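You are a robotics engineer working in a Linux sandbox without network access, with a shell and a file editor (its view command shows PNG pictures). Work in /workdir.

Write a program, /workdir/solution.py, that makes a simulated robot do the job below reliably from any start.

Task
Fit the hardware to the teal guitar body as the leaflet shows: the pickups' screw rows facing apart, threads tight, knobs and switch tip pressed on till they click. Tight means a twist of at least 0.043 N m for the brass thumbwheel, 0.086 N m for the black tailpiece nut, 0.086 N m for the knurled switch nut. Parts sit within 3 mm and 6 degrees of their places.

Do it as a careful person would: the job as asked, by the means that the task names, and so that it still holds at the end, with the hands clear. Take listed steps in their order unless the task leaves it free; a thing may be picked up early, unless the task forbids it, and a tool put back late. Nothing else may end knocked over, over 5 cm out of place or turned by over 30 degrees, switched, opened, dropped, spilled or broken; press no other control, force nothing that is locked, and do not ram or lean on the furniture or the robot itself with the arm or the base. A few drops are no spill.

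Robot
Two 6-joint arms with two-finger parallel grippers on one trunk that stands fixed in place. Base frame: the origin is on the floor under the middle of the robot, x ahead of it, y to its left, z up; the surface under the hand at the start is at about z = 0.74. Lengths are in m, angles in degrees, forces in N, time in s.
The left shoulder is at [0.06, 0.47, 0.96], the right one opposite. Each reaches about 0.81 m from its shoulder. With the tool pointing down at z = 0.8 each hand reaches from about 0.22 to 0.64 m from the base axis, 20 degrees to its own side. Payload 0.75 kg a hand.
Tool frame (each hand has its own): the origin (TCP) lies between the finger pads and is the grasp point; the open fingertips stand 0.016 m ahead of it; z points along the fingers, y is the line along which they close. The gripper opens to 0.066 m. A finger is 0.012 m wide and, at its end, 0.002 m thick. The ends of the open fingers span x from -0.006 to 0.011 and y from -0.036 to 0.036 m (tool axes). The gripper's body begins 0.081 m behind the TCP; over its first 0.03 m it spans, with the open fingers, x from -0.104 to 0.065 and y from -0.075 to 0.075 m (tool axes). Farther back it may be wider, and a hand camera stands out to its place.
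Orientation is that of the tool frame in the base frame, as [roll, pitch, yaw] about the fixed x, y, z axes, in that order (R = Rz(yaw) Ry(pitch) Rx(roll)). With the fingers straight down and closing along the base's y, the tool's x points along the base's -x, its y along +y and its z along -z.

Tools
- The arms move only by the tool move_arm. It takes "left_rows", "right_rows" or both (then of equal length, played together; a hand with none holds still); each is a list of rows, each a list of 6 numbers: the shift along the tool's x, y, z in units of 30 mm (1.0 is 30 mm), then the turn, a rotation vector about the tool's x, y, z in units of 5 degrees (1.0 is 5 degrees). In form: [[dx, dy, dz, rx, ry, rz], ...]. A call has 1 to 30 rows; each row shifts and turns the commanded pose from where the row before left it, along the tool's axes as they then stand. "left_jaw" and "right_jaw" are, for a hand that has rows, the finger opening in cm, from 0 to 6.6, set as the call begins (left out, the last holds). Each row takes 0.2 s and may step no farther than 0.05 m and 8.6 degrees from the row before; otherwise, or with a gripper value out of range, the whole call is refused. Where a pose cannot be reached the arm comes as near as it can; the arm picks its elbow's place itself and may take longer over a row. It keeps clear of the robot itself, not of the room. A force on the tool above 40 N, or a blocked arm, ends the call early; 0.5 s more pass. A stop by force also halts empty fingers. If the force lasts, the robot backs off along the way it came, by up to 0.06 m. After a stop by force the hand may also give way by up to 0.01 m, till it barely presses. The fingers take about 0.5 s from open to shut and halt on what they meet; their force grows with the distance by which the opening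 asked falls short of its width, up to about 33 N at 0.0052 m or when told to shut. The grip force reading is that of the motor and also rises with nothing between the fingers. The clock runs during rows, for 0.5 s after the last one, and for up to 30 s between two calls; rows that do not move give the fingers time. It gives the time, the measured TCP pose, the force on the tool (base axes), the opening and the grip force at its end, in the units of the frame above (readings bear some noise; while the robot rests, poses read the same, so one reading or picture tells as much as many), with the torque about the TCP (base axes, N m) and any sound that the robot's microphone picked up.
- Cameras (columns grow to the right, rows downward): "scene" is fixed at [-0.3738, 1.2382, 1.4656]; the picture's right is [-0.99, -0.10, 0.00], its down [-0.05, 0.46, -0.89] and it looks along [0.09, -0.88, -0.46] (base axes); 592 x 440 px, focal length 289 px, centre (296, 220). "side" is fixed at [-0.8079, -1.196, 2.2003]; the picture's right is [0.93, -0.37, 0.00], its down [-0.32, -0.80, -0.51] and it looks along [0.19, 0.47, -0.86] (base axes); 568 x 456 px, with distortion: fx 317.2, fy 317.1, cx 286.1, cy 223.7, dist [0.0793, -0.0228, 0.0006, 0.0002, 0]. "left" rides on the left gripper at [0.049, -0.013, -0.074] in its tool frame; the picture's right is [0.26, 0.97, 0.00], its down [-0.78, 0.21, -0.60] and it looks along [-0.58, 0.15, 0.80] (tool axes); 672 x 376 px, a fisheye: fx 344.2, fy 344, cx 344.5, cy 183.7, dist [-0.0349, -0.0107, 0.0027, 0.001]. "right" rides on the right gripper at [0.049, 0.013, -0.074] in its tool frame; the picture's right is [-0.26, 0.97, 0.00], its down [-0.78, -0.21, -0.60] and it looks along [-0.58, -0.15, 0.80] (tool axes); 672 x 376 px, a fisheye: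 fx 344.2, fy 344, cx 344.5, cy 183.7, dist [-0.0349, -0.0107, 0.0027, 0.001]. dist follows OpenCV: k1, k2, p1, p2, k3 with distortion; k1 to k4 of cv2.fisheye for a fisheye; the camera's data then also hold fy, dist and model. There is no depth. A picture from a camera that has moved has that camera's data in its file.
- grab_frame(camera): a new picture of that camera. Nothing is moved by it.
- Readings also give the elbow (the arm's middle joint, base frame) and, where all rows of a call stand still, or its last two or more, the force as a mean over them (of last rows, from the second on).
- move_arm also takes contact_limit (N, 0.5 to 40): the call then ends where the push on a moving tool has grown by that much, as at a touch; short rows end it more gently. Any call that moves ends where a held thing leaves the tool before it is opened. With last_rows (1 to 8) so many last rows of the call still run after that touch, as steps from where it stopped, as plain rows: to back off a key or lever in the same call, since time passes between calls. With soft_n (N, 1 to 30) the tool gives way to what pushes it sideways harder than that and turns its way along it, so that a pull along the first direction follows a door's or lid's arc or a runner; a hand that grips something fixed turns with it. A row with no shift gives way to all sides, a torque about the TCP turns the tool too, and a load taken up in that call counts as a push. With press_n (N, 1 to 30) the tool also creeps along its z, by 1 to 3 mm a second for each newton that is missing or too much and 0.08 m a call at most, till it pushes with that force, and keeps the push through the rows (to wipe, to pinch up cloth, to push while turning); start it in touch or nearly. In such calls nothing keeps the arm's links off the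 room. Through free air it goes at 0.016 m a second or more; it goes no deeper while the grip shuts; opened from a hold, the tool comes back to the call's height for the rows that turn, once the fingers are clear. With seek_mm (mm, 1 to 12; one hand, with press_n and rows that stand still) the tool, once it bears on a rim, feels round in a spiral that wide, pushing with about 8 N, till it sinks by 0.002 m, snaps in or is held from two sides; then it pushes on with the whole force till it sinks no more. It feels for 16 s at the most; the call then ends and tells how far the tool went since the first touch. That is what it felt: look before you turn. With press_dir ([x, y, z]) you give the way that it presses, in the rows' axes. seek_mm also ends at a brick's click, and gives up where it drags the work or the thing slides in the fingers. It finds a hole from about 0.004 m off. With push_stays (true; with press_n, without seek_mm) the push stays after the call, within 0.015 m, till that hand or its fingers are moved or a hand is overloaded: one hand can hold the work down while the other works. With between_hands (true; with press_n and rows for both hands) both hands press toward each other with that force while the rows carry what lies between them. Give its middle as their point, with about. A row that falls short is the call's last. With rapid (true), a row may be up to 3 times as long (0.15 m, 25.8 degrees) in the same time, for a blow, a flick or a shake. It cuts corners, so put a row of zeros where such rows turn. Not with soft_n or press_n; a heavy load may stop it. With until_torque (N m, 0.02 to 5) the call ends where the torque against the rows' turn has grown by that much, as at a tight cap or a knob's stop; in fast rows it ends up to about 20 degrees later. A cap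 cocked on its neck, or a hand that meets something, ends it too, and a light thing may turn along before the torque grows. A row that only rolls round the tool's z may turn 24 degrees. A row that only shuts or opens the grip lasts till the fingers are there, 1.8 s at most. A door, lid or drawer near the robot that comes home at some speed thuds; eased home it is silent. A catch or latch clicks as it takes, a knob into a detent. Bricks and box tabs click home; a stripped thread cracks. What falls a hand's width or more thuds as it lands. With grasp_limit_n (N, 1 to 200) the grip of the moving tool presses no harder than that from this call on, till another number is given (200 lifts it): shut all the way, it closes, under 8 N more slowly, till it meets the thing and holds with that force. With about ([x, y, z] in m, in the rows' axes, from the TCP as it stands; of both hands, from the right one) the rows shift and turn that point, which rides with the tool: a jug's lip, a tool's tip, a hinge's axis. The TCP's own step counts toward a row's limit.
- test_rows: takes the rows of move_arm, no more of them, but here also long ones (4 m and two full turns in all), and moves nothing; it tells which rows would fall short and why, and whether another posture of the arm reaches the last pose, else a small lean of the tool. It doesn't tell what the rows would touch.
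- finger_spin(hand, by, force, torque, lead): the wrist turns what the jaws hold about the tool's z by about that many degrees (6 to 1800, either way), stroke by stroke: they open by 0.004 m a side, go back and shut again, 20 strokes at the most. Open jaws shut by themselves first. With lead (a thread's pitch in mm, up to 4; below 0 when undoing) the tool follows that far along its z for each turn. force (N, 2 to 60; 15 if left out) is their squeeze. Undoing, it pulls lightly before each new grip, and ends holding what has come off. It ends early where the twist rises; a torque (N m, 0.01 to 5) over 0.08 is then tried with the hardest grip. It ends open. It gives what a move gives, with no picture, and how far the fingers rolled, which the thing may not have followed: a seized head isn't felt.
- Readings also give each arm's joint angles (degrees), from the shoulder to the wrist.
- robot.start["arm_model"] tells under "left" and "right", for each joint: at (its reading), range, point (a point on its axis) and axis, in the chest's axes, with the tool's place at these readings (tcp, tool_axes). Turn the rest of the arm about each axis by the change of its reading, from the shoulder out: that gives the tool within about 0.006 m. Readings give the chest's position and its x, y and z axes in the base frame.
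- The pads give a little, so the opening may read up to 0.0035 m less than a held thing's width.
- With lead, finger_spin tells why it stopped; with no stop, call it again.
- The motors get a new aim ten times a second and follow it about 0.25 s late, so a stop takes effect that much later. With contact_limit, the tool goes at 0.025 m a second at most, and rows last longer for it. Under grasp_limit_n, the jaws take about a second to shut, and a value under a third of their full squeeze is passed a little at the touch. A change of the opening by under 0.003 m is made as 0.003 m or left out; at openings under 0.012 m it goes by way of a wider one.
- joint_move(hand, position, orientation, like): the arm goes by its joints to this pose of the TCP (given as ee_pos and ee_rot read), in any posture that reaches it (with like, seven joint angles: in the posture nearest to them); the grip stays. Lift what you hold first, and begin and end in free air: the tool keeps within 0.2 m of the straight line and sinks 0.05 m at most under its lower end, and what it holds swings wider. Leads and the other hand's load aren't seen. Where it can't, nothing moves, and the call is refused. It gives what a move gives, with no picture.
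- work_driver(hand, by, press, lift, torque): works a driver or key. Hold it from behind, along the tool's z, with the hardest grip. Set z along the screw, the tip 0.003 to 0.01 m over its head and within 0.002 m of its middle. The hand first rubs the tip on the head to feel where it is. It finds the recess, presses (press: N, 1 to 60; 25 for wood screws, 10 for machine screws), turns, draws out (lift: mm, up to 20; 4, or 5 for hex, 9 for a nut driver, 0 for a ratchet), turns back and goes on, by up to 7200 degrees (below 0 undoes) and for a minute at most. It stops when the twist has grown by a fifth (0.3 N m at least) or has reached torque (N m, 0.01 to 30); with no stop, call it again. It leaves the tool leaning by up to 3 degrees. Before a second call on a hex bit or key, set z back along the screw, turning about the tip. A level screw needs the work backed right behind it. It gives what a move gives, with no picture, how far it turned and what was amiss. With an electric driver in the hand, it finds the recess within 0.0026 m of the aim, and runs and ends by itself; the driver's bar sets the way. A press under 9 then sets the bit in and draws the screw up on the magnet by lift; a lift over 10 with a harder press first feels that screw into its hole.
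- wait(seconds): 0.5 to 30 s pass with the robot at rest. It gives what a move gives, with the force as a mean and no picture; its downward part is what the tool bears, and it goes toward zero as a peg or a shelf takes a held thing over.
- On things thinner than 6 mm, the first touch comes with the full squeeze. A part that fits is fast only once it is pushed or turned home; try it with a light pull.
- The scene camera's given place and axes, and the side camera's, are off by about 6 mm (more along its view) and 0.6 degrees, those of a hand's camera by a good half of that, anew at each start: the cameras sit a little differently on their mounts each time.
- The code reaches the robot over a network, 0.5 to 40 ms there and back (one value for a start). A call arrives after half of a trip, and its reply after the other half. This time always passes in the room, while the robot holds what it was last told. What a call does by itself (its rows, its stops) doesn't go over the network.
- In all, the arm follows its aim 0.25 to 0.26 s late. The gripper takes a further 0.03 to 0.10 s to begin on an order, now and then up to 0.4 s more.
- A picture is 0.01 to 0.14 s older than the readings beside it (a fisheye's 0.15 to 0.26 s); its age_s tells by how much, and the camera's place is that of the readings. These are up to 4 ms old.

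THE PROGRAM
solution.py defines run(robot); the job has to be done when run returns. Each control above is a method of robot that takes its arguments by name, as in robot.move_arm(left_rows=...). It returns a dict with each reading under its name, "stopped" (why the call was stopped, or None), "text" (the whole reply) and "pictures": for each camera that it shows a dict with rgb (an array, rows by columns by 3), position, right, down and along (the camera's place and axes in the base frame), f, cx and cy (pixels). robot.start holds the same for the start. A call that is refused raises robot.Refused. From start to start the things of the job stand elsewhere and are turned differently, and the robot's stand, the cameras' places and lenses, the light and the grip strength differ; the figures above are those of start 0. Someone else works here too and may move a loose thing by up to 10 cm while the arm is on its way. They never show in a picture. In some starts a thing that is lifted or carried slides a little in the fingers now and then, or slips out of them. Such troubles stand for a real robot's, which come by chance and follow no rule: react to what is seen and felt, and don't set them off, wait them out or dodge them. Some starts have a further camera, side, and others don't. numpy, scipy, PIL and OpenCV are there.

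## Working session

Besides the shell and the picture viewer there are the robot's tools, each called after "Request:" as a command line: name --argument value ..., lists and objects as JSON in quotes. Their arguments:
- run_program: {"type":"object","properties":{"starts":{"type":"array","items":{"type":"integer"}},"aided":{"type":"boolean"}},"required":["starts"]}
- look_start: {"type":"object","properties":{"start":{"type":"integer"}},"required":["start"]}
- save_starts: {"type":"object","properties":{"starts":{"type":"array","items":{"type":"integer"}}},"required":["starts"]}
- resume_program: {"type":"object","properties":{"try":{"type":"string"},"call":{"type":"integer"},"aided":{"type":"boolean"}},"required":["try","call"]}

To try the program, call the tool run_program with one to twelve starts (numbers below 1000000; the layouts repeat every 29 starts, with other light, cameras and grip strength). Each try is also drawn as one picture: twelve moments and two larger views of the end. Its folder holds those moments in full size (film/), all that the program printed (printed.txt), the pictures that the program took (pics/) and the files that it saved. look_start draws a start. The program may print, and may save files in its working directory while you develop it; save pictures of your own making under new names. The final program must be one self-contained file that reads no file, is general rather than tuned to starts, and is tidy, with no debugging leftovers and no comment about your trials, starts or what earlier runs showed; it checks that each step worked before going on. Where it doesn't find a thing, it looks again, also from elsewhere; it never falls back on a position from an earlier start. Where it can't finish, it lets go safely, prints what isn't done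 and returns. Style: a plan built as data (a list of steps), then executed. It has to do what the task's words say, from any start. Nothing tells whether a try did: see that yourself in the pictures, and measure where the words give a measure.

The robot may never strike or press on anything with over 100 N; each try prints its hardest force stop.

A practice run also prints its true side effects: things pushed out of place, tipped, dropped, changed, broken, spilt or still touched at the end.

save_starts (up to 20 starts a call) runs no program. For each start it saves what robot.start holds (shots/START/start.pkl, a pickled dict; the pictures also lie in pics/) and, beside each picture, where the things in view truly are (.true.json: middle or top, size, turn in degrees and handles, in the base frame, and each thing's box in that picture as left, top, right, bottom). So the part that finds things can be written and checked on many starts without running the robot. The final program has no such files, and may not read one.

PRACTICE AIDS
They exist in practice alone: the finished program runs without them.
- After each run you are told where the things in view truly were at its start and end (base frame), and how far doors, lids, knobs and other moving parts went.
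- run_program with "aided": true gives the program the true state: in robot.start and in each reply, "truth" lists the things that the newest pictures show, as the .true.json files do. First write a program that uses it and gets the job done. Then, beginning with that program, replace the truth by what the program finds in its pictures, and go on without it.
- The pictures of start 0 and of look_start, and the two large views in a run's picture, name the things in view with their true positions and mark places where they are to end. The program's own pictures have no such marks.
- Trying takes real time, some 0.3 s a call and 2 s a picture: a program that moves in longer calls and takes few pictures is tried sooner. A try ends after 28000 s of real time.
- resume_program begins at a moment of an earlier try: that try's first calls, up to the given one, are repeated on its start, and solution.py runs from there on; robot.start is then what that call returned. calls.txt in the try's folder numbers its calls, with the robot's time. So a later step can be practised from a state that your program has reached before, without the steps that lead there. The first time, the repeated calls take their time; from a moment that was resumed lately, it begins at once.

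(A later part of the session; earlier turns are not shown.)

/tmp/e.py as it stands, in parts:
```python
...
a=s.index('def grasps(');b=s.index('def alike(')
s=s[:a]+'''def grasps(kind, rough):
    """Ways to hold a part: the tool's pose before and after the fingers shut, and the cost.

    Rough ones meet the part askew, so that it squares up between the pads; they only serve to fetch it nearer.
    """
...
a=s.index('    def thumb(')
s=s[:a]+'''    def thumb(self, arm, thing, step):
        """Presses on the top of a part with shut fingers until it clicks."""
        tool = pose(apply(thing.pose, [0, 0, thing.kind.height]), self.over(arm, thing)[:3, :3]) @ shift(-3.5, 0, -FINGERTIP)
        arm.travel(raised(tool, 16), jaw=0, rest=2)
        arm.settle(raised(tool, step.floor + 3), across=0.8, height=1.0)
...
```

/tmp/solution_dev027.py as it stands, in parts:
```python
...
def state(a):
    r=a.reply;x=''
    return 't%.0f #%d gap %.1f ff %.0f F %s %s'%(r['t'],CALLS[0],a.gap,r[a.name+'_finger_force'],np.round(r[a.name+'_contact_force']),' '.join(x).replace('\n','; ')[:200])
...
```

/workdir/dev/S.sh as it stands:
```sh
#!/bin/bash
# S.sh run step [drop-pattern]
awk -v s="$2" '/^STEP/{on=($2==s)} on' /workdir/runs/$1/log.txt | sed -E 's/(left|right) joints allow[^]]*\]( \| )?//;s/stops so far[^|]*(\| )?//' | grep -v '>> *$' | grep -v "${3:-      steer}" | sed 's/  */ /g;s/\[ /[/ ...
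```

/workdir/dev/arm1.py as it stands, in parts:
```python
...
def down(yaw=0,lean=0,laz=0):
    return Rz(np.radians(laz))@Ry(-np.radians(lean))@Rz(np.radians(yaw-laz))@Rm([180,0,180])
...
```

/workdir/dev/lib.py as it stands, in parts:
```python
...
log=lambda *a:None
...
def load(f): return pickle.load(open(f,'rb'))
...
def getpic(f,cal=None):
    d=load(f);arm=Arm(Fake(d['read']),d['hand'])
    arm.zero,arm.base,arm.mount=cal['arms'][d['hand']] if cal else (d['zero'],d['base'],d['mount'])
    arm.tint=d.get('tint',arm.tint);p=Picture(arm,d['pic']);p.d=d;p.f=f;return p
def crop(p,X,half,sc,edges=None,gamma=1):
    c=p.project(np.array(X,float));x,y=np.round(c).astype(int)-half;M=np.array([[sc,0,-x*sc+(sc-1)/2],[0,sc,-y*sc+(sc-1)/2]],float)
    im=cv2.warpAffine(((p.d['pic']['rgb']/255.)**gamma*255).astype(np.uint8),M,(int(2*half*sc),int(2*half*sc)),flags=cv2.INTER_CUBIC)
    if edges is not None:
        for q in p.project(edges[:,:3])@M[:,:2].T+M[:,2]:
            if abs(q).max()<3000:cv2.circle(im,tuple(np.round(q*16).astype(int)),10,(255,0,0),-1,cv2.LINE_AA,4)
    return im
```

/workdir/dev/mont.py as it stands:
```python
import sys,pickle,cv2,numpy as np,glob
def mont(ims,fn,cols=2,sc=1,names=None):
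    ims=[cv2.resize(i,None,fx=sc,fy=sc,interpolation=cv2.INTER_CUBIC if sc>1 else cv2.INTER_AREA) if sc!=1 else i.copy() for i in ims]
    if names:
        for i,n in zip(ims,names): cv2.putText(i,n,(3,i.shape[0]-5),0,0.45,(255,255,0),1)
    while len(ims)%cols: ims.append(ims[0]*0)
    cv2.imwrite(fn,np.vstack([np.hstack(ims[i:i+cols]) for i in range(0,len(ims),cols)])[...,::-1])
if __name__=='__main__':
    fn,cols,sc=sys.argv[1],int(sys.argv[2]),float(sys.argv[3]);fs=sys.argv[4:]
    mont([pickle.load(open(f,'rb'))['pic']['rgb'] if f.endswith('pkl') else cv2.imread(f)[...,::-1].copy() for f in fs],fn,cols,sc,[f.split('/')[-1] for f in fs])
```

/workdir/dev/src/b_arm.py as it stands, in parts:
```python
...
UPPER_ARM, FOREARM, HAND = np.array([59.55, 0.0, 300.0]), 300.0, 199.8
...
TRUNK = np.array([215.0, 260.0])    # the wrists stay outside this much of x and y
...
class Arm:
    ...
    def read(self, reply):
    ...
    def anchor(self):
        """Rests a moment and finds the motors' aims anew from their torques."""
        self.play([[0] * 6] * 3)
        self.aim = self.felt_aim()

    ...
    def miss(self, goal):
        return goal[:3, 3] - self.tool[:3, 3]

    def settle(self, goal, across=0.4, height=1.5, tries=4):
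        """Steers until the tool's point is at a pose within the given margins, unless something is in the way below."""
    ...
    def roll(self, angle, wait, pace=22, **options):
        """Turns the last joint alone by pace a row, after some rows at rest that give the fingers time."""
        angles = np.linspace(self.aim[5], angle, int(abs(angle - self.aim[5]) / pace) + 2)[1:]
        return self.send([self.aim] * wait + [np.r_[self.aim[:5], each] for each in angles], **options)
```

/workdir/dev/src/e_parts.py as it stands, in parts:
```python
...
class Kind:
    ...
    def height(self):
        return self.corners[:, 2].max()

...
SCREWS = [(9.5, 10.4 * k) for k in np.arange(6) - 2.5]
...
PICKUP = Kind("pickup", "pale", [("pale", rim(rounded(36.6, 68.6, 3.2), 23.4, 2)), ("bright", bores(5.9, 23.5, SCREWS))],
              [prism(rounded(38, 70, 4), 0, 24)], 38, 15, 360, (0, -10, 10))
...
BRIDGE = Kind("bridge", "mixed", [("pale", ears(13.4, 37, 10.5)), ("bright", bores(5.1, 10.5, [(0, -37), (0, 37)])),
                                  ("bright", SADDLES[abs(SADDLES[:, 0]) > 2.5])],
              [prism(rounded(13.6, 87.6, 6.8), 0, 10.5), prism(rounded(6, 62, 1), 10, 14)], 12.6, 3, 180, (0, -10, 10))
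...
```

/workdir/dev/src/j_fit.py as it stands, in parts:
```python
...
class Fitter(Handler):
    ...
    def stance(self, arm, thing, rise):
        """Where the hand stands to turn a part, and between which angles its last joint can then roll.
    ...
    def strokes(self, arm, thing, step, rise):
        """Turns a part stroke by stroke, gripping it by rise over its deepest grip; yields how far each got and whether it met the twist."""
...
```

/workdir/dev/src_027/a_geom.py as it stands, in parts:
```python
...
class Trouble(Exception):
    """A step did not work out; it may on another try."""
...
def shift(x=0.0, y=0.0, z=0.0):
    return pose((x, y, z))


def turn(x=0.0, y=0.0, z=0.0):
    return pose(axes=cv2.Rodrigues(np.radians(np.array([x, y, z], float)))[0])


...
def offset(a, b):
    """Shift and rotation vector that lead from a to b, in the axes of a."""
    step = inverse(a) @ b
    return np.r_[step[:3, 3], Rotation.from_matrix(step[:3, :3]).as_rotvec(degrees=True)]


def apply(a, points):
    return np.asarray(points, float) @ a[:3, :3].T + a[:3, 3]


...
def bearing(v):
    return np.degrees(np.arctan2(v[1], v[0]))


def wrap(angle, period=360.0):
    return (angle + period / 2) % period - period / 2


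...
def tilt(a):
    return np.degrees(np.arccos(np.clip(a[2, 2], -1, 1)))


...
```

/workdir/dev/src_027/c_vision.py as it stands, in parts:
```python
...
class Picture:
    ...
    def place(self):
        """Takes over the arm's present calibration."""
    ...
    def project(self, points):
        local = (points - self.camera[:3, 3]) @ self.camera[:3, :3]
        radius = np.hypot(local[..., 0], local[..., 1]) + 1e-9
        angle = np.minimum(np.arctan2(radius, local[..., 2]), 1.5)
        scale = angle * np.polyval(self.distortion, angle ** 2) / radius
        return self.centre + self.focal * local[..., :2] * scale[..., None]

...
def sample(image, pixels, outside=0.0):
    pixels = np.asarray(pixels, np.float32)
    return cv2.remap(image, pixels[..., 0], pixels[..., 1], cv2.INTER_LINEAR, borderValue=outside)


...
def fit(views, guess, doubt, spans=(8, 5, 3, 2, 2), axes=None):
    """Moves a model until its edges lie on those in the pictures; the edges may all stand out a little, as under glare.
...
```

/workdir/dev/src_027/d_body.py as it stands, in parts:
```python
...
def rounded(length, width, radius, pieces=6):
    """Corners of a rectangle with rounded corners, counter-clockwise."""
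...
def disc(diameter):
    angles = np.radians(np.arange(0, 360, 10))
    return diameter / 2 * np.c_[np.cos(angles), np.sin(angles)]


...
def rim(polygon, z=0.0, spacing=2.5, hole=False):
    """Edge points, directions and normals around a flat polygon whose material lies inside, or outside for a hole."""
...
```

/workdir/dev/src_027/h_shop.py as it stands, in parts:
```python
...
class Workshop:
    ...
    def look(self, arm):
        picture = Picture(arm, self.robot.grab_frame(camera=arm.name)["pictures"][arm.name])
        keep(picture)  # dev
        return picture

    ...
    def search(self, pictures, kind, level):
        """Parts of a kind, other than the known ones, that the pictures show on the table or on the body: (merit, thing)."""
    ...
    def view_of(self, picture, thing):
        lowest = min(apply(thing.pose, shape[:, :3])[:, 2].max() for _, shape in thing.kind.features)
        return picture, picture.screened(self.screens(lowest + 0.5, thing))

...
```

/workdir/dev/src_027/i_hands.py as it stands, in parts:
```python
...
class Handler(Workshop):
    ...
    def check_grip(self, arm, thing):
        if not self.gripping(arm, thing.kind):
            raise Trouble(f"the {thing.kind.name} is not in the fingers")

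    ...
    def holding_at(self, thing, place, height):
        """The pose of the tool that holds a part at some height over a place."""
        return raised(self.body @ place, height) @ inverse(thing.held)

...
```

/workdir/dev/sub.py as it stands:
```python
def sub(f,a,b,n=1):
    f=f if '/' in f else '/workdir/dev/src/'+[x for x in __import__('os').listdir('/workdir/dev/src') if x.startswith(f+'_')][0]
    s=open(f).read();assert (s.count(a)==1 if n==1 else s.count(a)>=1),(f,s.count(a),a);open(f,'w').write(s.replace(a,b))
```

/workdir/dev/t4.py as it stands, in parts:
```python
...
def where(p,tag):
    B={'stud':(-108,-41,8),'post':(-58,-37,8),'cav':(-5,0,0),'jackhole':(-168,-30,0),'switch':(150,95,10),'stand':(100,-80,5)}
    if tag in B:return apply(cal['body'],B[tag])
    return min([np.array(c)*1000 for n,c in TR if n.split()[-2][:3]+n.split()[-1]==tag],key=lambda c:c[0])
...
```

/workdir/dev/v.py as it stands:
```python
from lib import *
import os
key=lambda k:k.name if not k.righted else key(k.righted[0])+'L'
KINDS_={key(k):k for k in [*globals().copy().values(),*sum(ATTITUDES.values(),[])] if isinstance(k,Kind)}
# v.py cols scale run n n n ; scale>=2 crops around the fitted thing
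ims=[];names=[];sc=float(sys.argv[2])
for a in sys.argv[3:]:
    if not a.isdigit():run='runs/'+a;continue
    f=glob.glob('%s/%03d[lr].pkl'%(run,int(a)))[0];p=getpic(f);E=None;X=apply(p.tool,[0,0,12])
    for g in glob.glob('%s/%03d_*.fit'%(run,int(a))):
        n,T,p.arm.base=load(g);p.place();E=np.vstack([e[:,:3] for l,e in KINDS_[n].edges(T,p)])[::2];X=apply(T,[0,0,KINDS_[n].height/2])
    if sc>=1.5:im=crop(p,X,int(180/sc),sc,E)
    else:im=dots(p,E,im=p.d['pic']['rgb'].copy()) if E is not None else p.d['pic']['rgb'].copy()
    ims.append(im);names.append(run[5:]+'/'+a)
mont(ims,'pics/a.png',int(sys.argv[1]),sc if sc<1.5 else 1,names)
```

```bash
cd /workdir; cat > /tmp/pk.py <<'E'
exec(open('/workdir/dev/lib.py').read())
rows=[];ims=[];names=[]
for g in sorted(glob.glob('runs/02[79]_*/*_*.fit')):
    n,T,base=load(g)
    if n!='pickup':continue
    f=glob.glob(g[:-8]+'[lr].pkl')[0];p=getpic(f);p.arm.base=base;p.place()
    tr=[t for t in p.d['truth'] or [] if t['name'].endswith('pickup')]
    if not tr:continue
    t=min(tr,key=lambda t:np.hypot(*(np.array(t['centre'][:2])*1000-T[:2,3])))
    d=wrap(bearing(T[:2,0])-t['yaw'])
    spots=np.vstack([np.c_[disc(dia)[::6]+c,np.full(6,23.5)] for c in SCREWS for dia in(2,3.6)])
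    out=[]
    for a in(0,180):
        px=p.project(apply(T@turn(z=a),spots))[None];ok=sample(p.hidden,px,1)[0]==0
        rgb=sample(p.rgb,px)[0][ok];out.append(rgb.mean(0) if ok.sum()>10 else np.full(3,np.nan))
    y=[np.log((o[0]+20)/(o[2]+20)) for o in out]
    q=[fit([(p,p.hidden,PICKUP.edges)],T@turn(z=a),(5,5,1,.3,.3,6),(5,3,2),np.eye(4)) for a in(0,180)]
    rows.append((y[0]-y[1],g[5:],round(d),out[0].round(),out[1].round(),[(x.matched,x.seen) for x in q],p,T))
rows.sort(key=lambda r:np.nan_to_num(r[0]))
for r in rows[:14]+rows[-2:]:print('%.2f'%r[0],*r[1:6])
print(len(rows),np.unique([r[2]//90 for r in rows],return_counts=True))
print('by evidence');R=sorted(rows,key=lambda r:r[5][0][0]/max(1,r[5][0][1]))
for r in R[:8]:print('%.2f'%r[0],*r[1:6])
for r in rows[:4]+R[:4]:ims.append(crop(r[6],apply(r[7],[0,0,23]),90,2));names.append(r[1])
mont(ims,'pics/a.png',4,1,names)
E
python3 /tmp/pk.py
```

```text
0.18 029_start142/047_ins.fit 0 [209. 204. 178.] [246. 253. 255.] [(92, 192), (27, 192)]
0.18 029_start142/041_ins.fit 0 [208. 202. 176.] [246. 253. 255.] [(88, 192), (35, 192)]
0.20 029_start134/036_ins.fit 0 [192. 186. 161.] [229. 236. 240.] [(131, 192), (83, 192)]
0.21 029_start130/045_rel.fit 0 [203. 189. 150.] [238. 233. 221.] [(77, 192), (50, 192)]
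0.23 029_start142/036_ins.fit 0 [197. 189. 156.] [247. 253. 254.] [(137, 192), (85, 192)]
0.24 029_start117/036_ins.fit 0 [215. 208. 173.] [241. 249. 252.] [(129, 192), (91, 192)]
0.28 029_start142/084_rel.fit 0 [200. 191. 153.] [236. 243. 247.] [(118, 192), (31, 192)]
0.32 029_start123/036_ins.fit 0 [169. 153. 112.] [185. 182. 177.] [(141, 192), (93, 192)]
0.34 029_start130/043_ins.fit 0 [147. 147. 104.] [149. 162. 156.] [(108, 192), (49, 192)]
0.34 029_start134/039_rel.fit 0 [193. 179. 138.] [240. 248. 251.] [(107, 184), (54, 185)]
0.36 029_start134/042_ins.fit 1 [171. 150. 106.] [197. 188. 185.] [(153, 192), (97, 192)]
0.36 029_start130/042_in .fit 0 [133. 129.  82.] [155. 159. 148.] [(99, 155), (38, 154)]
0.39 029_start128/038_rel.fit -1 [205. 183. 131.] [254. 253. 252.] [(139, 192), (53, 192)]
0.39 029_start134/040_ins.fit 1 [175. 160. 116.] [231. 237. 240.] [(149, 192), (86, 192)]
0.65 029_start135/040_in .fit 0 [135. 111.  56.] [136. 135. 127.] [(113, 174), (78, 173)]
0.67 029_start129/038_ins.fit -1 [163. 128.  70.] [253. 249. 242.] [(155, 192), (81, 192)]
98 (array([-1,  0]), array([23, 75]))
by evidence
0.21 029_start130/045_rel.fit 0 [203. 189. 150.] [238. 233. 221.] [(77, 192), (50, 192)]
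0.18 029_start142/041_ins.fit 0 [208. 202. 176.] [246. 253. 255.] [(88, 192), (35, 192)]
0.18 029_start142/047_ins.fit 0 [209. 204. 178.] [246. 253. 255.] [(92, 192), (27, 192)]
0.44 029_start117/039_rel.fit 0 [201. 181. 127.] [245. 253. 255.] [(94, 190), (42, 191)]
0.41 029_start130/049_ins.fit 0 [187. 164. 108.] [235. 229. 219.] [(102, 192), (58, 192)]
0.34 029_start130/043_ins.fit 0 [147. 147. 104.] [149. 162. 156.] [(108, 192), (49, 192)]
0.55 029_start129/046_rel.fit 0 [155. 123.  74.] [212. 202. 195.] [(105, 185), (88, 184)]
0.55 029_start130/040_ins.fit 1 [149. 123.  66.] [188. 178. 163.] [(111, 192), (78, 192)]
```

View /workdir/pics/a.png

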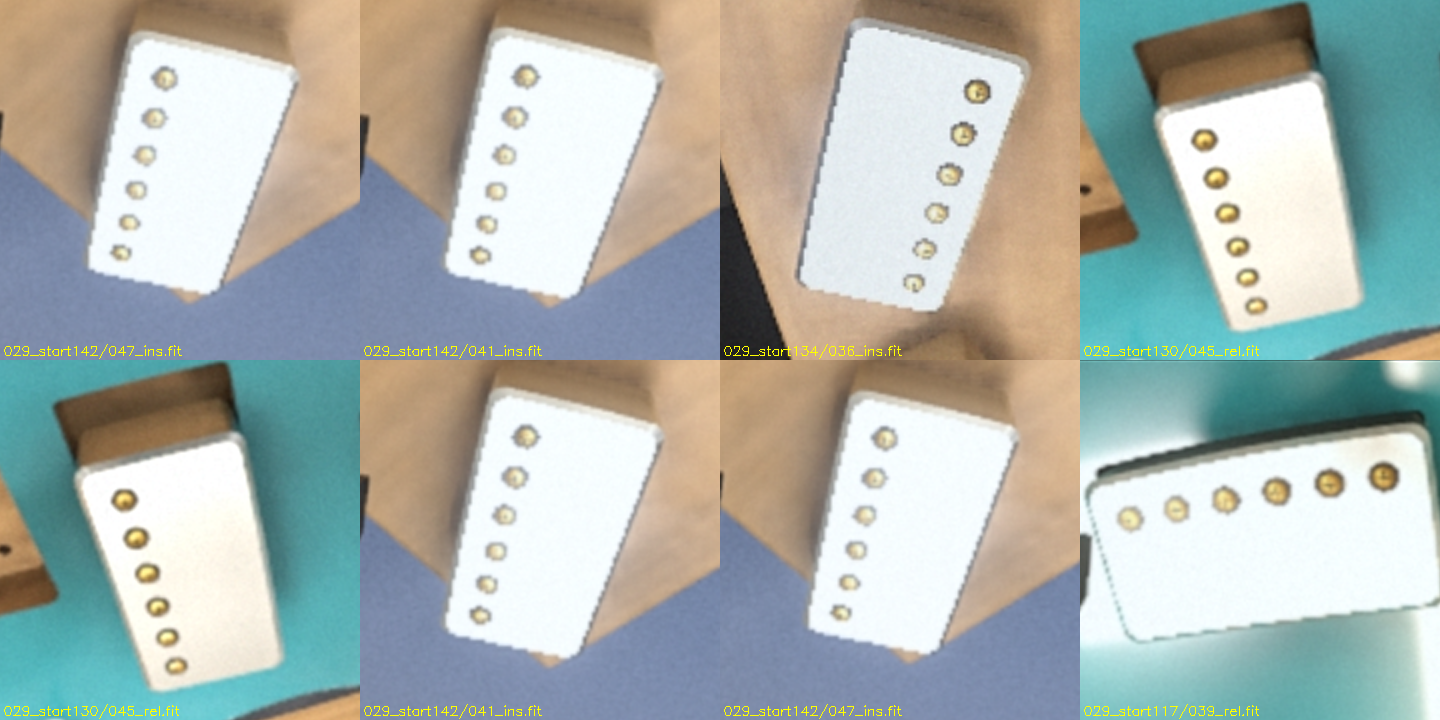

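```bash
cd /workdir; dev/S.sh 029_start130 1 "XXX" | head -80 | cut -c1-140; dev/S.sh 029_start142 1 | grep -v "^ body" | tail -32 | cut -c1-140;  cat > /tmp/pk2.py <<'E'
exec(open('/workdir/dev/lib.py').read())
P=[]
for g in sorted(glob.glob('runs/02[79]_*/*_*.fit')):
    n,T,base=load(g)
    if n!='pickup':continue
    p=getpic(glob.glob(g[:-8]+'[lr].pkl')[0]);p.arm.base=base;p.place();P.append((p,T,g))
for look in('pale','bright','any'):
  for w,z in((36.6,23.4),(35.6,24),(37.6,22.6)):
    k=Kind('x','pale',[(look,rim(rounded(w,w+32,3.2),z,2)),PICKUP.features[1]],PICKUP.solids,38,15,360)
    F=[fit([(p,p.hidden,k.edges)],T,(5,5,1,.3,.3,6),(8,5,3,2),np.eye(4)) for p,T,g in P]
    print(look,w,np.percentile([f.quality for f in F],[0,3,10,25,50]),np.percentile([np.hypot(*offset(T,f.pose)[:2]) for f,(p,T,g) in zip(F,P)],[50,90,100]))
E
python3 /tmp/pk2.py
```

```text
STEP 1 neck pickup t174
 leg left relay cost 22.2 lean 36 t174 #95 gap 65.9 ff 0 F [-19. 18. -2.] 
 inspect p39 pickup [-0.1 2.9 -1.2 -0. -0.1 0.1] 115/192
 leg left relay cost 22.2 lean 36 t183 #97 gap 65.9 ff 0 F [0. 0. 4.] 
 inspect p40 pickup [0.2 0.1 -0.9 -0. -0.1 -0.1] 111/192
 leg left relay cost 22.3 lean 36 t190 #99 gap 65.9 ff 0 F [5. -2. 4.] 
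 inspect p41 pickup [-0.1 -0.5 -0.7 -0.1 -0.1 0.] 113/184
 steer [3.5 -1.15 3.96]
 steer [1.58 -0.93 0.89]
 steer [3.17 -2.65 9.02]
 steer [0.74 -1.62 0.22]
 steer [-0.16 -1.42 -0.36]
 steer [-0.3 -0.37 -0.05]
 at [-0.38 0.25 -0.17 -0.43 -0. 0.12] t206 #108 gap 65.9 ff 0 F [-29. 8. 6.] 
 shut [0.89 -0.19 -0.19 -0.37 0.01 0.03] t208 #109 gap 37.9 ff 27 F [-8. 1. 6.] 
 body [1.36 -0.4 -0.24 -0. 0.01 -0.15] 17 17
 in hand p42 pickup [-4.6 -0.5 -1.7 0.2 -13.1 0.3] 98/155
 steer [-3.34 -2.69 3.68]
 steer [-3.34 -2.6 3.68]
 steer [-3.24 -2.59 3.67]
 put [-0.51 -3.85 3.31 0.43 -0.64 -0.69] t220 #116 gap 37.2 ff 25 F [-10. -3. 11.] 
 leg right last cost 1.6 lean 12 t100 #118 gap 65.9 ff 0 F [11. 2. -1.] 
 body [-0.49 1.33 -0.33 0.17 0.03 0.04] 178 184
 inspect p43 pickup [1.9 -2.5 3.6 -0.1 -0.1 1.6] 110/192
 steer [-0.69 1.38 0.64]
 steer [0.13 -0.21 -0.47]
 steer [0.16 0.07 0.22]
 at [-0.2 -0.09 -0.18 0.21 0.32 0.07] t237 #125 gap 54.0 ff 0 F [-10. -18. 3.] 
 shut [-1.4 0.28 -0.02 -0.04 0.31 0.27] t238 #126 gap 37.2 ff 27 F [-12. -21. 3.] 
 body [0.49 -0.06 0.51 0.02 0.03 -0.02] 39 40
 in hand p44 pickup [-8.3 0.5 2.5 -0.5 1.9 1.] 113/174
 steer [0. -0.67 0.37]
 steer [-0.72 -0.26 -0.12]
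 steer [-0.33 -0.37 -0.13]
 steer [0.37 -0.35 -0.12]
 steer [0.48 -0.26 0.09]
 steer [-0.03 0.45 0.29]
 over [-0.67 0.3 14.52 0.69 0.46 -0.12] t250 #135 gap 37.2 ff 27 F [5. 5. -5.] 
 steer [-0.82 -0.21 -0.01]
 in [-0.23 -0.29 8.29 0.88 0.95 0.04] t251 #136 gap 37.2 ff 27 F [6. 9. 0.] 
 steer [0.03 -0.09 2.23]
 steer [0.14 0.01 2.04]
 steer [0.03 0.01 2.13]
 down [-1.33 0.8 2.13 1.37 2.11 0.38] t254 #139 gap 37.2 ff 27 F [-8. -13. 4.] 
 body [0.39 0.2 0.28 0.05 -0.06 -0.14] 53 55
 released p45 pickup [-0.2 1.9 4.2 4.2 -0.7 0.1] 76/192
 body [-0.56 -0.8 0.41 0. 0.08 0.19] 114 119
 released p46 pickup [0.2 5.5 5.3 12.5 -1.6 0.5] 220/368

TROUBLE the pickup does not sit in its place t266 #146 gap 65.9 ff 0 F [-17. -19. -1.] 
 body [0.41 0.3 -0.25 0.04 0.05 -0.1] 58 61
 body [-0.6 -0.34 0.06 0.01 0.09 0.13] 112 117
 relocated p48 pickup [0.5 6.2 5.2 14.4 -2.1 -0.1] 213/369
 leg right last cost 0.8 lean 15 t273 #151 gap 65.9 ff 0 F [20. 22. -2.] 
 body [0.89 0.44 -0.01 0.03 0. -0.14] 62 64
 inspect p49 pickup [-0.5 -0.1 0.3 -0.2 0.2 0.7] 101/192
 steer [0.72 -0.69 0.36]
 at [-0.86 -0.61 -0.13 -0.78 -0.58 0.3] t282 #155 gap 54.0 ff 0 F [1. 3. 5.] 
 shut [-1.06 -0.42 0.52 -0.75 -0.67 0.39] t284 #156 gap 37.2 ff 27 F [5. 10. 11.] 
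 body [-0.55 -0.13 -0.16 0. 0. 0.1] 26 28
 in hand p50 pickup [-7.9 0.7 -2.2 -0.7 4.1 -0.1] 127/174
 steer [0.27 -0.82 0.84]
 steer [-0.34 -0.11 -0.85]
 over [0.11 -0.32 13.15 0. -0.02 0.59] t291 #161 gap 37.2 ff 28 F [15. 18. -4.] 
 steer [-1.66 -0.11 0.56]
 steer [-1.88 0.29 -0.24]
 steer [-1.8 0.99 0.06]
 steer [-1.7 1. 0.16]
 in [-1.28 -1.75 8.18 0.12 0.88 0.57] t295 #165 gap 37.2 ff 27 F [-11. -9. 3.] 
 steer [-1.57 1.32 5.79]
 steer [-1.43 1.79 5.84]
 down [-2.16 -1.64 5.36 0.02 0.98 0.68] t297 #167 gap 37.2 ff 27 F [-25. -25. 8.] 
 #169 >> stopped in row 5 (right hand): the force on the tool passed its limit at 40 N (the readings are from after the stop)

TROUBLE the right arm was stopped on its way: stopped in row 5 (right hand): the force on the tool passed its limit at 40 N (the readings ar
 body [0.21 0.38 -0.05 0. 0. 0.02] 33 33
 in hand p51 pickup [-9.8 0. -3.1 0.3 -1.5 1.] 126/174
 steer [2.88 -0.06 3.78]
 steer [2.87 -0.14 3.59]
 steer [2.79 -0.05 3.69]
 spot tailpiece 0.81 0.10 0.07 0.06 0.05 0.05
 spot pickup ring 0.83 0.80 0.07 0.06 0.05 0.04
 spot bridge 0.80 0.19 0.17 0.16 0.16 0.15
 spot pickup 0.29 0.11 0.08 0.05 0.03 0.01
 spot switch plate 0.92 0.15 0.05 0.04
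 spot output jack 0.55 0.08 0.08 0.08 0.06 0.05
 spot thumbwheel 0.87 0.59 0.19
 spot switch nut 0.84 0.32 0.10 0.10 0.10 0.09
 spot tailpiece nut 0.77 0.64 0.24 0.14 0.09 0.07
 spot switch tip 0.79L 0.31 0.21 0.20L 0.12L 0.09L
 spot knob 0.77 0.77 0.76 0.61 0.22 0.20
 spot pickup 0.27 0.20L 0.17L 0.14L 0.13L 0.09L
 identify pickup 0 0.69 [306.08 519.69 740.] 34.197232324094635 [72, 73, 74, 75]
 leg left last cost 1.2 lean 6 t375 #193 gap 66.0 ff 0 F [8. 2. -5.] 
 inspect p76 pickup [-0.2 0.2 2.2 0.3 -0.1 -0.3] 151/192
 #198 >> stopped in row 4 (left hand): the force on the tool passed its limit at 47 N (the readings are from after the stop)
 at [-1.78 2.98 -8.3 -1.15 -0.71 0.31] t389 #199 gap 54.1 ff 0 F [-5. -1. 0.] 

TROUBLE the fingers did not get around the pickup t389 #199 gap 54.1 ff 0 F [-5. -1. 0.] 
 spot pickup 0.56 0.28L 0.14L 0.13L 0.10L 0.10L
 identify pickup 0 0.71 [311.56 465.75 740.] 27.65538407644734 [78, 79, 80, 81]
 leg left last cost 1.1 lean 6 t416 #212 gap 66.0 ff 0 F [10. 1. -4.] 
 inspect p82 pickup [-1. 1.2 0.8 0.4 -0. -0.3] 153/192
 at [-0.06 0.56 0.08 -0.17 0.18 -0.48] t434 #220 gap 54.1 ff 0 F [-7. 2. -0.] 
 shut [-0.78 1.08 -0.3 -0.1 0.11 -0.39] t436 #221 gap 37.3 ff 27 F [-4. 2. -0.] 
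 in hand p83 pickup [0.4 -0. 0.5 -0.1 1.8 -0.6] 103/164
 over [0.05 -0.17 13.66 -0.01 0.16 -0.09] t446 #227 gap 37.3 ff 27 F [-14. 16. -2.] 
 in [-0.62 1.46 7.94 0.17 0.04 0.19] t448 #229 gap 37.3 ff 27 F [9. -9. 1.] 
 down [1.06 0.78 2.52 -0.02 0.15 -0.02] t451 #232 gap 37.3 ff 27 F [-17. 19. 0.] 
 released p84 pickup [0.9 0.7 -1.5 2.1 0.5 0.3] 122/192
 truth [([-8.0, 1.0, 0.0], [-12, 12], 90.0, 0), ([86.0, 1.0, 0.0], [-12, 12], -90.0, 0)]
== saved 1 call 237
pale 36.6 [0.4  0.49 0.59 0.65 0.73] [0.18 0.62 1.84]
pale 35.6 [0.44 0.48 0.59 0.63 0.69] [0.69 1.44 2.93]
pale 37.6 [0.44 0.58 0.64 0.74 0.78] [0.47 0.89 1.54]
bright 36.6 [0.42 0.59 0.64 0.74 0.78] [0.51 1.6  3.22]
bright 35.6 [0.42 0.61 0.67 0.73 0.83] [0.64 1.47 2.47]
bright 37.6 [0.44 0.61 0.67 0.73 0.78] [0.65 1.41 3.79]
any 36.6 [0.51 0.71 0.82 0.89 0.95] [0.52 1.7  3.21]
any 35.6 [0.55 0.76 0.83 0.91 1.  ] [0.62 1.48 2.33]
any 37.6 [0.57 0.71 0.8  0.88 0.93] [0.68 1.5  4.14]
```

```bash
cd /workdir; python3 dev/v.py 2 1 029_start130 43 44 50 51; dev/S.sh 029_start130 1 | tail -22 | cut -c1-150; grep -E "^#(19[4-9]|200) " runs/029_start142/trace.txt | sed -E 's/  */ /g;s/felt.*new \[[^]]*\]//' | cut -c1-260; python3 - <<'E'
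import pickle,glob
for n in (1,20,36,41,47,72,76,77):
    d=pickle.load(open(glob.glob('/workdir/runs/029_start142/%03d[lr].pkl'%n)[0],'rb'))
    print(n,[(t['centre'],t['foot_top_z'],t['yaw'],t['tilt']) for t in d['truth'] if t['name'].endswith('pickup')])
E
```

```text
TROUBLE the right arm was stopped on its way: stopped in row 5 (right hand): the force on the tool passed its limit at 40 N (the readings are from aft
 body [0.21 0.38 -0.05 0. 0. 0.02] 33 33
 in hand p51 pickup [-9.8 0. -3.1 0.3 -1.5 1.] 126/174
 put [-0.49 3.75 2.48 0.56 0.7 -0.32] t309 #177 gap 37.2 ff 27 F [-7. -13. 8.] 
 body [-0.47 -0.13 0.61 0.07 0.08 0.02] 57 61
 body [-0.32 -0.33 0.63 0.03 0.09 0.07] 107 113
 relocated p53 pickup [0.9 9.1 7. 12.8 -2.4 0.2] 259/377
 leg right last cost 0.7 lean 13 t320 #184 gap 65.9 ff 0 F [14. 16. -2.] 
 body [0.92 0.51 -0.59 -0.01 -0.03 -0.07] 71 73
 inspect p54 pickup [-0.9 -1.2 0.6 -0.4 0.2 0.9] 133/192
 at [-0.31 0.28 0.02 -0.24 0.11 -0.17] t334 #193 gap 54.0 ff 0 F [6. 7. 2.] 
 shut [0.33 -0.43 1.04 -0.22 0.12 -0.08] t336 #194 gap 37.2 ff 27 F [9. 11. 4.] 
 body [-0.28 -0.25 -0.33 0. 0. 0.03] 26 27
 in hand p55 pickup [-0.1 0.3 -1.6 -0.2 2.7 0.6] 116/171
 over [0.28 0.05 13.59 0.15 0.13 0.06] t341 #198 gap 37.2 ff 27 F [14. 16. -3.] 
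 in [-0.23 -0.86 8.3 0.35 0.54 0.11] t342 #199 gap 37.2 ff 27 F [12. 15. -2.] 
 down [-1.29 0.42 1.16 0.96 1.63 -0.09] t345 #202 gap 37.4 ff 28 F [7. 10. 10.] 
 body [0.52 -0.01 -0.25 0. 0.03 0.02] 60 63
 released p56 pickup [-0.6 -1.1 2.4 -2.6 -0.4 -0.3] 146/192
 truth [([-7.0, 1.0, 0.0], [-12, 12], 83.0, 0), ([86.0, 2.0, 0.0], [-12, 12], -97.0, 0)]
== saved 1 call 207
#195 l 32 66.0 {} from [-10.05 -0.67 134.07 1.91 57.53 143.93] to [ -7.41 2.16 138.94 -6.48 45.82 -55.97] q [ -7.49 1.59 138.92 -6.18 46.28 -56.27]  xyz [307.64 514.56 828.91] F [1. 0. 6.]
#197 l 4 54.0 {} from [ -7.37 1.64 139.04 -6.33 46.07 -56.09] to [ -5.1 10.59 138.46 -8.58 37.36 -51.44] q [ -5.43 11.07 138.83 -8.56 37.55 -51.71]  xyz [315.14 507.51 785.47] F [-8. 1. 6.]
#199 l 4 None {} from [ -5.24 10.9 138.36 -8.65 37.37 -51.53] to [ -5.72 13.07 140.26 -9.67 33.31 -50.81] q [ -5.42 11.52 139.52 -9.15 34.86 -51.33]  xyz [317.69 507.27 781.17] F [-5. -1. 0.]
1 [([0.278, 0.431, 0.752], [0.74, 0.764], 180.0, 0), ([0.291, 0.522, 0.752], [0.74, 0.764], 35.0, 0)]
20 [([0.278, 0.431, 0.752], [0.74, 0.764], 180.0, 0), ([0.291, 0.522, 0.752], [0.74, 0.764], 35.0, 0)]
36 [([0.278, 0.431, 0.752], [0.74, 0.764], 180.0, 0), ([0.291, 0.522, 0.752], [0.74, 0.764], 35.0, 0)]
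41 [([0.448, 0.135, 0.787], [0.775, 0.799], 90.0, 0), ([0.291, 0.522, 0.752], [0.74, 0.764], 35.0, 0)]
47 [([0.448, 0.135, 0.787], [0.775, 0.799], 90.0, 0), ([0.291, 0.522, 0.752], [0.74, 0.764], 35.0, 0)]
72 [([0.448, 0.135, 0.787], [0.775, 0.799], 90.0, 0), ([0.291, 0.522, 0.752], [0.74, 0.764], 35.0, 0)]
76 [([0.448, 0.135, 0.787], [0.775, 0.799], 90.0, 0), ([0.291, 0.522, 0.752], [0.74, 0.764], 35.0, 0)]
77 [([0.448, 0.135, 0.787], [0.775, 0.799], 90.0, 0), ([0.296, 0.469, 0.752], [0.74, 0.764], 28.0, 0)]
```

View /workdir/pics/a.png

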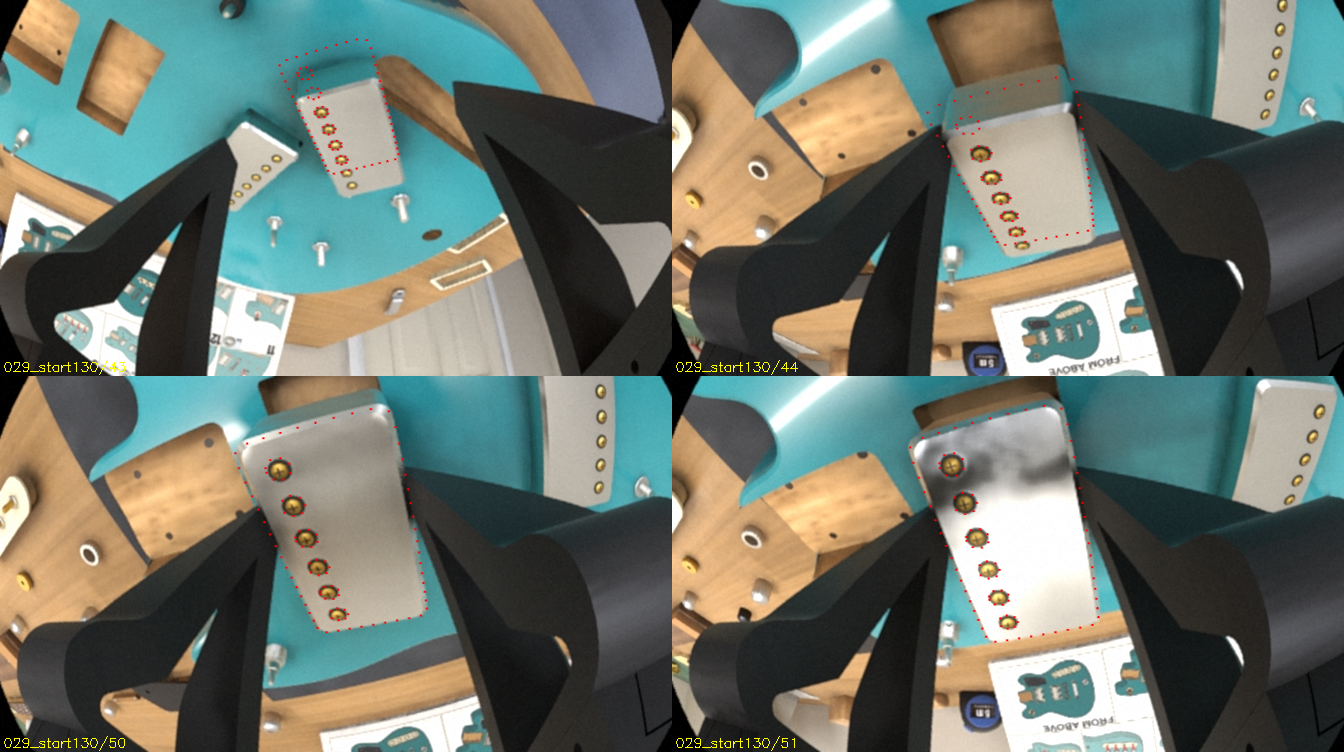

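```bash
cd /workdir; cp -r dev/src dev/src_029; cat > /tmp/e1.py <<'E'
from sub import sub
sub('b','TRUNK = np.array([215.0, 260.0])    # the wrists stay outside this much of x and y\n',
'''DECK = np.array([140.0, 831.0])     # x and z of the front edge of the robot's own deck
HULL = np.array([[3, 28, -66, 94], [3, -28, -66, 94], [-105, 0, -128, 60], [0, 0, -200, 40]])    # balls on the hand that keep off it
''')
sub('b','''        off_trunk = (abs(tools[..., :2, 3] - HAND * tools[..., :2, 2]) > TRUNK).any(-1)
        return np.where(able & off_trunk, cost, np.inf)
''','''        ahead, over = (tools[..., axis, :3] @ HULL[:, :3].T + tools[..., axis, 3:] - edge for axis, edge in zip((0, 2), DECK))
        able &= (np.hypot(np.maximum(ahead, 0), np.maximum(over, 0)) > HULL[:, 3]).all(-1) & (ahead[..., -1] > HULL[-1, 3])
        for balk in self.balks:
            cost = cost + 6 * (abs(tools - balk)[..., :3, :] < [0.15, 0.15, 0.15, 8]).all((-1, -2))
        return np.where(able, cost, np.inf)
''')
sub('b','''        self.clicked = False
''','''        self.clicked = False
        self.balks = []     # poses that the tool failed to get to
''')
sub('i','''            if arm.miss(tool)[2] < -2.5:
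''','''            if arm.miss(tool)[2] < -2.5:
                arm.balks.append(tool)
''')
# fitting with a row pitch
sub('e','''    credit: float = 1.0     # less where its edges would fit the standing part too
''','''    credit: float = 1.0     # less where its edges would fit the standing part too
    pitch: float = 0.0      # of a row of like features along y
''')
sub('e','''    @property
    def corners(self):
''','''    def fit(self, views, guess, doubt, spans, axes=None):
        """Fits the part to views (picture, mask); a row of screws also matches when a step off, so the next steps are tried too."""
        views = [(*view, self.edges) for view in views]
        best = fit(views, guess, doubt, spans, axes)
        for step in (self.pitch, -self.pitch) if self.pitch else ():
            while (other := fit(views, best.pose @ shift(y=step), doubt, (5, 3, 2), axes)).evidence > best.evidence + 3:
                best = other
        return best

    @property
    def corners(self):
''')
sub('e','38, 15, 360, (0, -10, 10))','38, 15, 360, (0, -10, 10), pitch=10.4)')
sub('e','12.6, 3, 180, (0, -10, 10))','12.6, 3, 180, (0, -10, 10), pitch=10.24)')
sub('f','fits = [fit([(*view, kind.edges)], start, (5, 5, 1,','fits = [kind.fit([view], start, (5, 5, 1,')
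sub('f','slanted = fit([(*view, kind.edges)], start,','slanted = kind.fit([view], start,')
sub('f','fits = [fit([(*view, kind.edges)], start, (4, 4,','fits = [kind.fit([view], start, (4, 4,')
sub('f','[(picture, picture.hidden, kind.edges)], 0.6','[(picture, picture.hidden)], 0.6')
sub('f','best = fit(views, guess, (1.5,','best = kind.fit(views, guess, (1.5,')
sub('f','slid = fit(views, start,','slid = kind.fit(views, start,')
sub('j','views.append((*self.view_of(picture, thing), thing.kind.edges))','views.append(self.view_of(picture, thing))')
sub('j','for earlier, _, _ in views:','for earlier, _ in views:')
sub('j','found = fit(views, thing.pose, (1, 1, 3','found = kind.fit(views, thing.pose, (1, 1, 3')
sub('j','fits = [fit(views, self.body @ guess,','fits = [kind.fit(views, self.body @ guess,')
E
PYTHONPATH=dev python3 /tmp/e1.py; cat > /tmp/pk2.py <<'E'
exec(open('/workdir/dev/lib.py').read())
import dataclasses
def getall(name):
  P=[]
  for g in sorted(glob.glob('runs/02[479]_*/*_*.fit')):
    n,T,base=load(g)
    if n!=name:continue
    p=getpic(glob.glob(g[:-8]+'[lr].pkl')[0]);p.arm.base=base;p.place()
    tr=[t for t in p.d['truth'] or [] if t['name'].endswith(name)]
    if not tr:continue
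    t=min(tr,key=lambda t:np.hypot(*(np.array(t['centre'][:2])*1000-T[:2,3])))
    P.append((p,T,g,t))
  return P
def score(k,P,offs):
    Q=[];bad=[]
    for p,T,g,t in P:
        F=[k.fit([(p,p.hidden)],T@shift(y=o),(5,5,1,.3,.3,6),(8,5,3,2),np.eye(4)) for o in offs]
        b=max(F,key=lambda f:f.evidence);Q.append(b.quality)
        e=[abs(offset(b.pose,f.pose)[1]) for f in F]
        if max(e)>3 or abs(offset(T,b.pose)[1])>3:bad.append((g[5:-4],np.round(e).astype(int).tolist(),int(offset(T,b.pose)[1]),[round(f.quality,2) for f in F]))
    return np.percentile(Q,[0,3,10,25,50]),bad
P=getall('pickup')[-110:]
for look,w,z in(('pale',36.6,23.4),('pale',37.6,22.6),('bright',36.6,23.4),('any',36.2,23.6)):
    k=dataclasses.replace(PICKUP,features=[(look,rim(rounded(w,w+32,3.2),z,2)),PICKUP.features[1]])
    q,bad=score(k,P,(0,-11,11));print(look,w,q,len(bad),*bad[:7],sep='\n   ')
q,bad=score(BRIDGE,getall('bridge'),(0,-11,11));print(q,len(bad),*bad[:7],sep='\n   ')
E
time python3 /tmp/pk2.py
```

```text
pale
   36.6
   [0.48 0.53 0.64 0.69 0.74]
   10
   ('024_start55/041_rel', [0, 0, 11], 0, [0.54, 0.53, 0.47])
   ('029_start128/039_ins', [0, 11, 0], 0, [0.67, 0.71, 0.67])
   ('029_start130/042_in ', [0, 0, 0], 20, [0.8, 0.8, 0.79])
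   ('029_start130/043_ins', [0, 0, 0], 18, [0.85, 0.85, 0.84])
   ('029_start130/044_in ', [0, 0, 0], 10, [0.84, 0.85, 0.85])
   ('029_start130/045_rel', [19, 0, 19], -8, [0.46, 0.48, 0.45])
   ('029_start130/046_rel', [0, 0, 0], 11, [0.66, 0.65, 0.63])
pale
   37.6
   [0.54 0.63 0.71 0.76 0.81]
   7
   ('029_start130/042_in ', [0, 0, 0], 21, [0.78, 0.78, 0.78])
   ('029_start130/043_ins', [0, 0, 0], 20, [0.9, 0.9, 0.9])
   ('029_start130/044_in ', [0, 0, 0], 11, [0.81, 0.81, 0.79])
   ('029_start130/045_rel', [30, 30, 0], 22, [0.47, 0.47, 0.54])
   ('029_start130/046_rel', [0, 0, 0], 10, [0.89, 0.9, 0.89])
   ('029_start130/048_rel', [0, 0, 0], 10, [0.91, 0.9, 0.91])
   ('029_start130/049_ins', [0, 0, 0], 10, [0.8, 0.81, 0.81])
bright
   36.6
   [0.45 0.63 0.7  0.75 0.8 ]
   10
   ('024_start55/042_ins', [0, 0, 0], 3, [0.94, 0.95, 0.95])
   ('029_start130/042_in ', [0, 0, 0], 20, [0.84, 0.84, 0.85])
   ('029_start130/043_ins', [0, 0, 0], 18, [0.85, 0.86, 0.84])
   ('029_start130/044_in ', [0, 0, 0], 10, [0.84, 0.84, 0.83])
   ('029_start130/045_rel', [0, 18, 0], 9, [0.45, 0.41, 0.44])
   ('029_start130/046_rel', [0, 0, 2], 9, [0.8, 0.8, 0.58])
   ('029_start130/048_rel', [0, 0, 0], 11, [0.64, 0.63, 0.64])
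any
   36.2
   [0.63 0.82 0.87 0.94 1.  ]
   9
   ('024_start55/042_ins', [0, 0, 0], 3, [1, 1, 1])
   ('029_start130/042_in ', [0, 0, 0], 20, [1, 1, 1])
   ('029_start130/043_ins', [0, 0, 0], 18, [0.99, 1.0, 0.97])
   ('029_start130/044_in ', [0, 0, 0], 9, [1, 1, 1])
   ('029_start130/045_rel', [19, 0, 19], -9, [0.62, 0.63, 0.56])
   ('029_start130/046_rel', [0, 0, 0], 9, [1, 1, 1])
   ('029_start130/048_rel', [0, 0, 0], 9, [1, 1, 1])
[0.32 0.57 0.73 0.84 0.9 ]
   8
   ('024_start32/068_ins', [0, 0, 20], 0, [1.0, 1.0, 0.55])
   ('024_start47/073_in ', [0, 1, 20], -1, [0.4, 0.4, 0.22])
   ('024_start47/075_rel', [0, 0, 41], -17, [0.59, 0.6, 0.32])
   ('024_start47/076_rel', [21, 0, 21], -11, [0.52, 0.7, 0.49])
   ('024_start47/078_rel', [16, 0, 16], -7, [0.23, 0.32, 0.22])
   ('024_start55/083_ins', [0, 0, 20], 0, [1.0, 1.0, 0.53])
   ('029_start123/064_ins', [0, 0, 20], 0, [0.95, 0.95, 0.53])
real	0m53.733s
user	0m50.864s
sys	0m2.724s
```

```bash
cd /workdir; cat > /tmp/e2.py <<'E'
from sub import sub
sub('e','rim(rounded(36.6, 68.6, 3.2), 23.4, 2)','rim(rounded(37.6, 69.6, 3.2), 22.6, 2)')
# strokes
sub('j','''        margin = min(rise, 2.5)
''','''        margin = 2 * rise
''')
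sub('j','''        kind, leeway = thing.kind, min(6 - rise, 2.4)
        centre, start, end = self.stance(arm, thing, rise)
        sweep = abs(end - start)
        log('    strokes', start, end, 'lean %.0f' % (180 - tilt(centre)), 'rise', rise, 'leeway %.1f' % leeway)  # dev
''','''        centre, start, end = self.stance(arm, thing, rise)
        kind, sweep = thing.kind, abs(end - start)
        log('    strokes', start, end, 'lean %.0f' % (180 - tilt(centre)), 'rise', rise)  # dev
''')
sub('j','''        arm.settle(centre, across=1.0, height=leeway - 0.4)
        arm.roll(start, 0, until_torque=0.3)
        for _ in range(90):
            arm.settle(centre, across=2, height=leeway, tries=5)
            if np.linalg.norm(arm.miss(centre)) > 4.5:
                raise Trouble(f"the fingers did not get around the {kind.name}")
''','''        arm.settle(centre, across=1.0, height=2)
        for count in range(90):
            if arm.roll(start, 2 * (count > 0), jaw=kind.width + 8, until_torque=0.3):
                raise Trouble(f"the fingers met something beside the {kind.name}")
            arm.settle(centre, across=2, height=2.4, tries=5)
            if np.linalg.norm(arm.miss(centre)) > 4.5:
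                raise Trouble(f"the fingers did not get around the {kind.name}")
''')
sub('j','''            yield stroke / min(sweep, 55), tight
            arm.roll(start, 2, jaw=kind.width + 8, until_torque=0.3)
''','''            yield stroke / min(sweep, 55), tight
''')
sub('j','self.strokes(arm, thing, step, step.high_grip)','self.strokes(arm, thing, step, 2.5)')
sub('k','''    high_grip: float = 2.5  # how much higher it is gripped while it runs down its thread
''','')
sub('k',', high_grip=4.5','')
# insertion
sub('j','''    def insert(self, arm, thing, place, step):
''','''    def sink(self, arm, thing, place, step):
        """Lets a held part that has begun to enter its place slide on down."""
        if self.height(arm, thing, place) < step.entry - 1 and not (step.push and arm.clicked):
            arm.settle(self.holding_at(thing, place, step.floor - 0.5), across=2.5, height=1.0, tries=3)
            log('    down', offset(self.body @ place, arm.tool @ thing.held), state(arm))  # dev
            arm.anchor()
            self.check_grip(arm, thing)

    def insert(self, arm, thing, place, step):
''')
sub('j','''            if self.height(arm, thing, place) > (step.entry + deep) / 2:
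                self.look(arm)  # dev
''','''            if self.height(arm, thing, place) < (step.entry + deep) / 2:
                self.sink(arm, thing, place, step)
            if self.height(arm, thing, place) > min(step.low, (step.entry + deep) / 2) and not (step.push and arm.clicked):
                self.look(arm)  # dev
''')
sub('j','''            if step.push and arm.clicked:
                return
            if self.height(arm, thing, place) < step.entry - 1:
                arm.settle(self.holding_at(thing, place, step.floor - 0.5), across=2.5, height=1.0, tries=3)
                log('    down', offset(self.body @ place, arm.tool @ thing.held), state(arm))  # dev
                arm.anchor()
                self.check_grip(arm, thing)
''','''                self.sink(arm, thing, place, step)
''')
sub('j','step.floor + min(4, (step.entry - step.floor) * 0.6)','step.low')
sub('k','''        return 6 if self.torque else 2.5 if self.push else 1.5
''','''        return 6 if self.torque else 2.5 if self.push else 1.5

    @property
    def low(self):
        """The height over the seat under which the part has surely gone in."""
        return self.floor + (2.5 if self.push else 4)
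''')
E
PYTHONPATH=dev python3 /tmp/e2.py; python3 - <<'E'
import glob,re,collections,numpy as np
D=collections.defaultdict(list)
for f in sorted(glob.glob('/workdir/runs/02[479]_*/log.txt')):
    for l in open(f):
        if l.startswith('STEP'):step=int(l.split()[1])
        if l.startswith('    down'):D[step].append(float(re.search(r'\[([^]]*)\]',l).group(1).split()[2]))
for s in sorted(D):print(s,len(D[s]),np.round(np.sort(D[s])[-7:],1),np.median(D[s]))
E
```

```text
0 21 [2.3 2.5 2.6 5.4 6.6 6.7 7.5] 1.86
1 27 [5.4 5.5 6.3 7.  7.3 7.3 7.7] 2.13
2 17 [1.2 1.2 1.3 1.3 1.9 2.4 2.5] 1.08
3 17 [1.2 1.2 1.2 1.2 1.6 2.  3. ] 0.79
4 17 [5.4 5.4 5.4 5.6 5.6 5.6 5.7] 5.31
5 17 [4.9 5.2 5.4 5.4 5.5 5.9 6.4] 4.61
6 17 [0.3 0.4 0.5 0.6 0.6 0.7 0.9] 0.21
7 16 [1.  1.  1.2 1.4 1.6 1.6 1.9] 0.925
8 30 [10.8 10.8 15.7 16.2 16.4 18.3 18.5] 6.460000000000001
9 14 [6.4 6.4 6.4 6.5 6.5 7.  7.8] 6.295
10 16 [5.1 5.3 5.5 5.7 5.8 6.  6.3] 5.03
11 18 [4.3 4.8 5.1 8.2 8.9 9.3 9.9] 3.93
12 13 [2.5 2.6 2.8 2.9 3.  3.  3.2] 2.52
13 13 [2.2 2.4 2.4 2.6 2.6 2.8 3.5] 2.24
14 15 [ 2.9  3.   3.1  4.3  4.8  8.7 10.8] 2.87
15 12 [2.5 2.9 3.1 3.4 3.4 3.4 6.8] 2.7
16 12 [0.8 0.8 0.9 1.  1.3 1.3 2.1] 0.765
17 19 [3.2 3.4 4.  4.2 6.4 6.5 7.9] 2.78
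18 17 [6.1 6.1 6.2 6.2 6.6 6.8 7.3] 5.84
19 19 [ 4.2  4.6  5.1  8.4 12.5 13.3 17.4] 3.82
```

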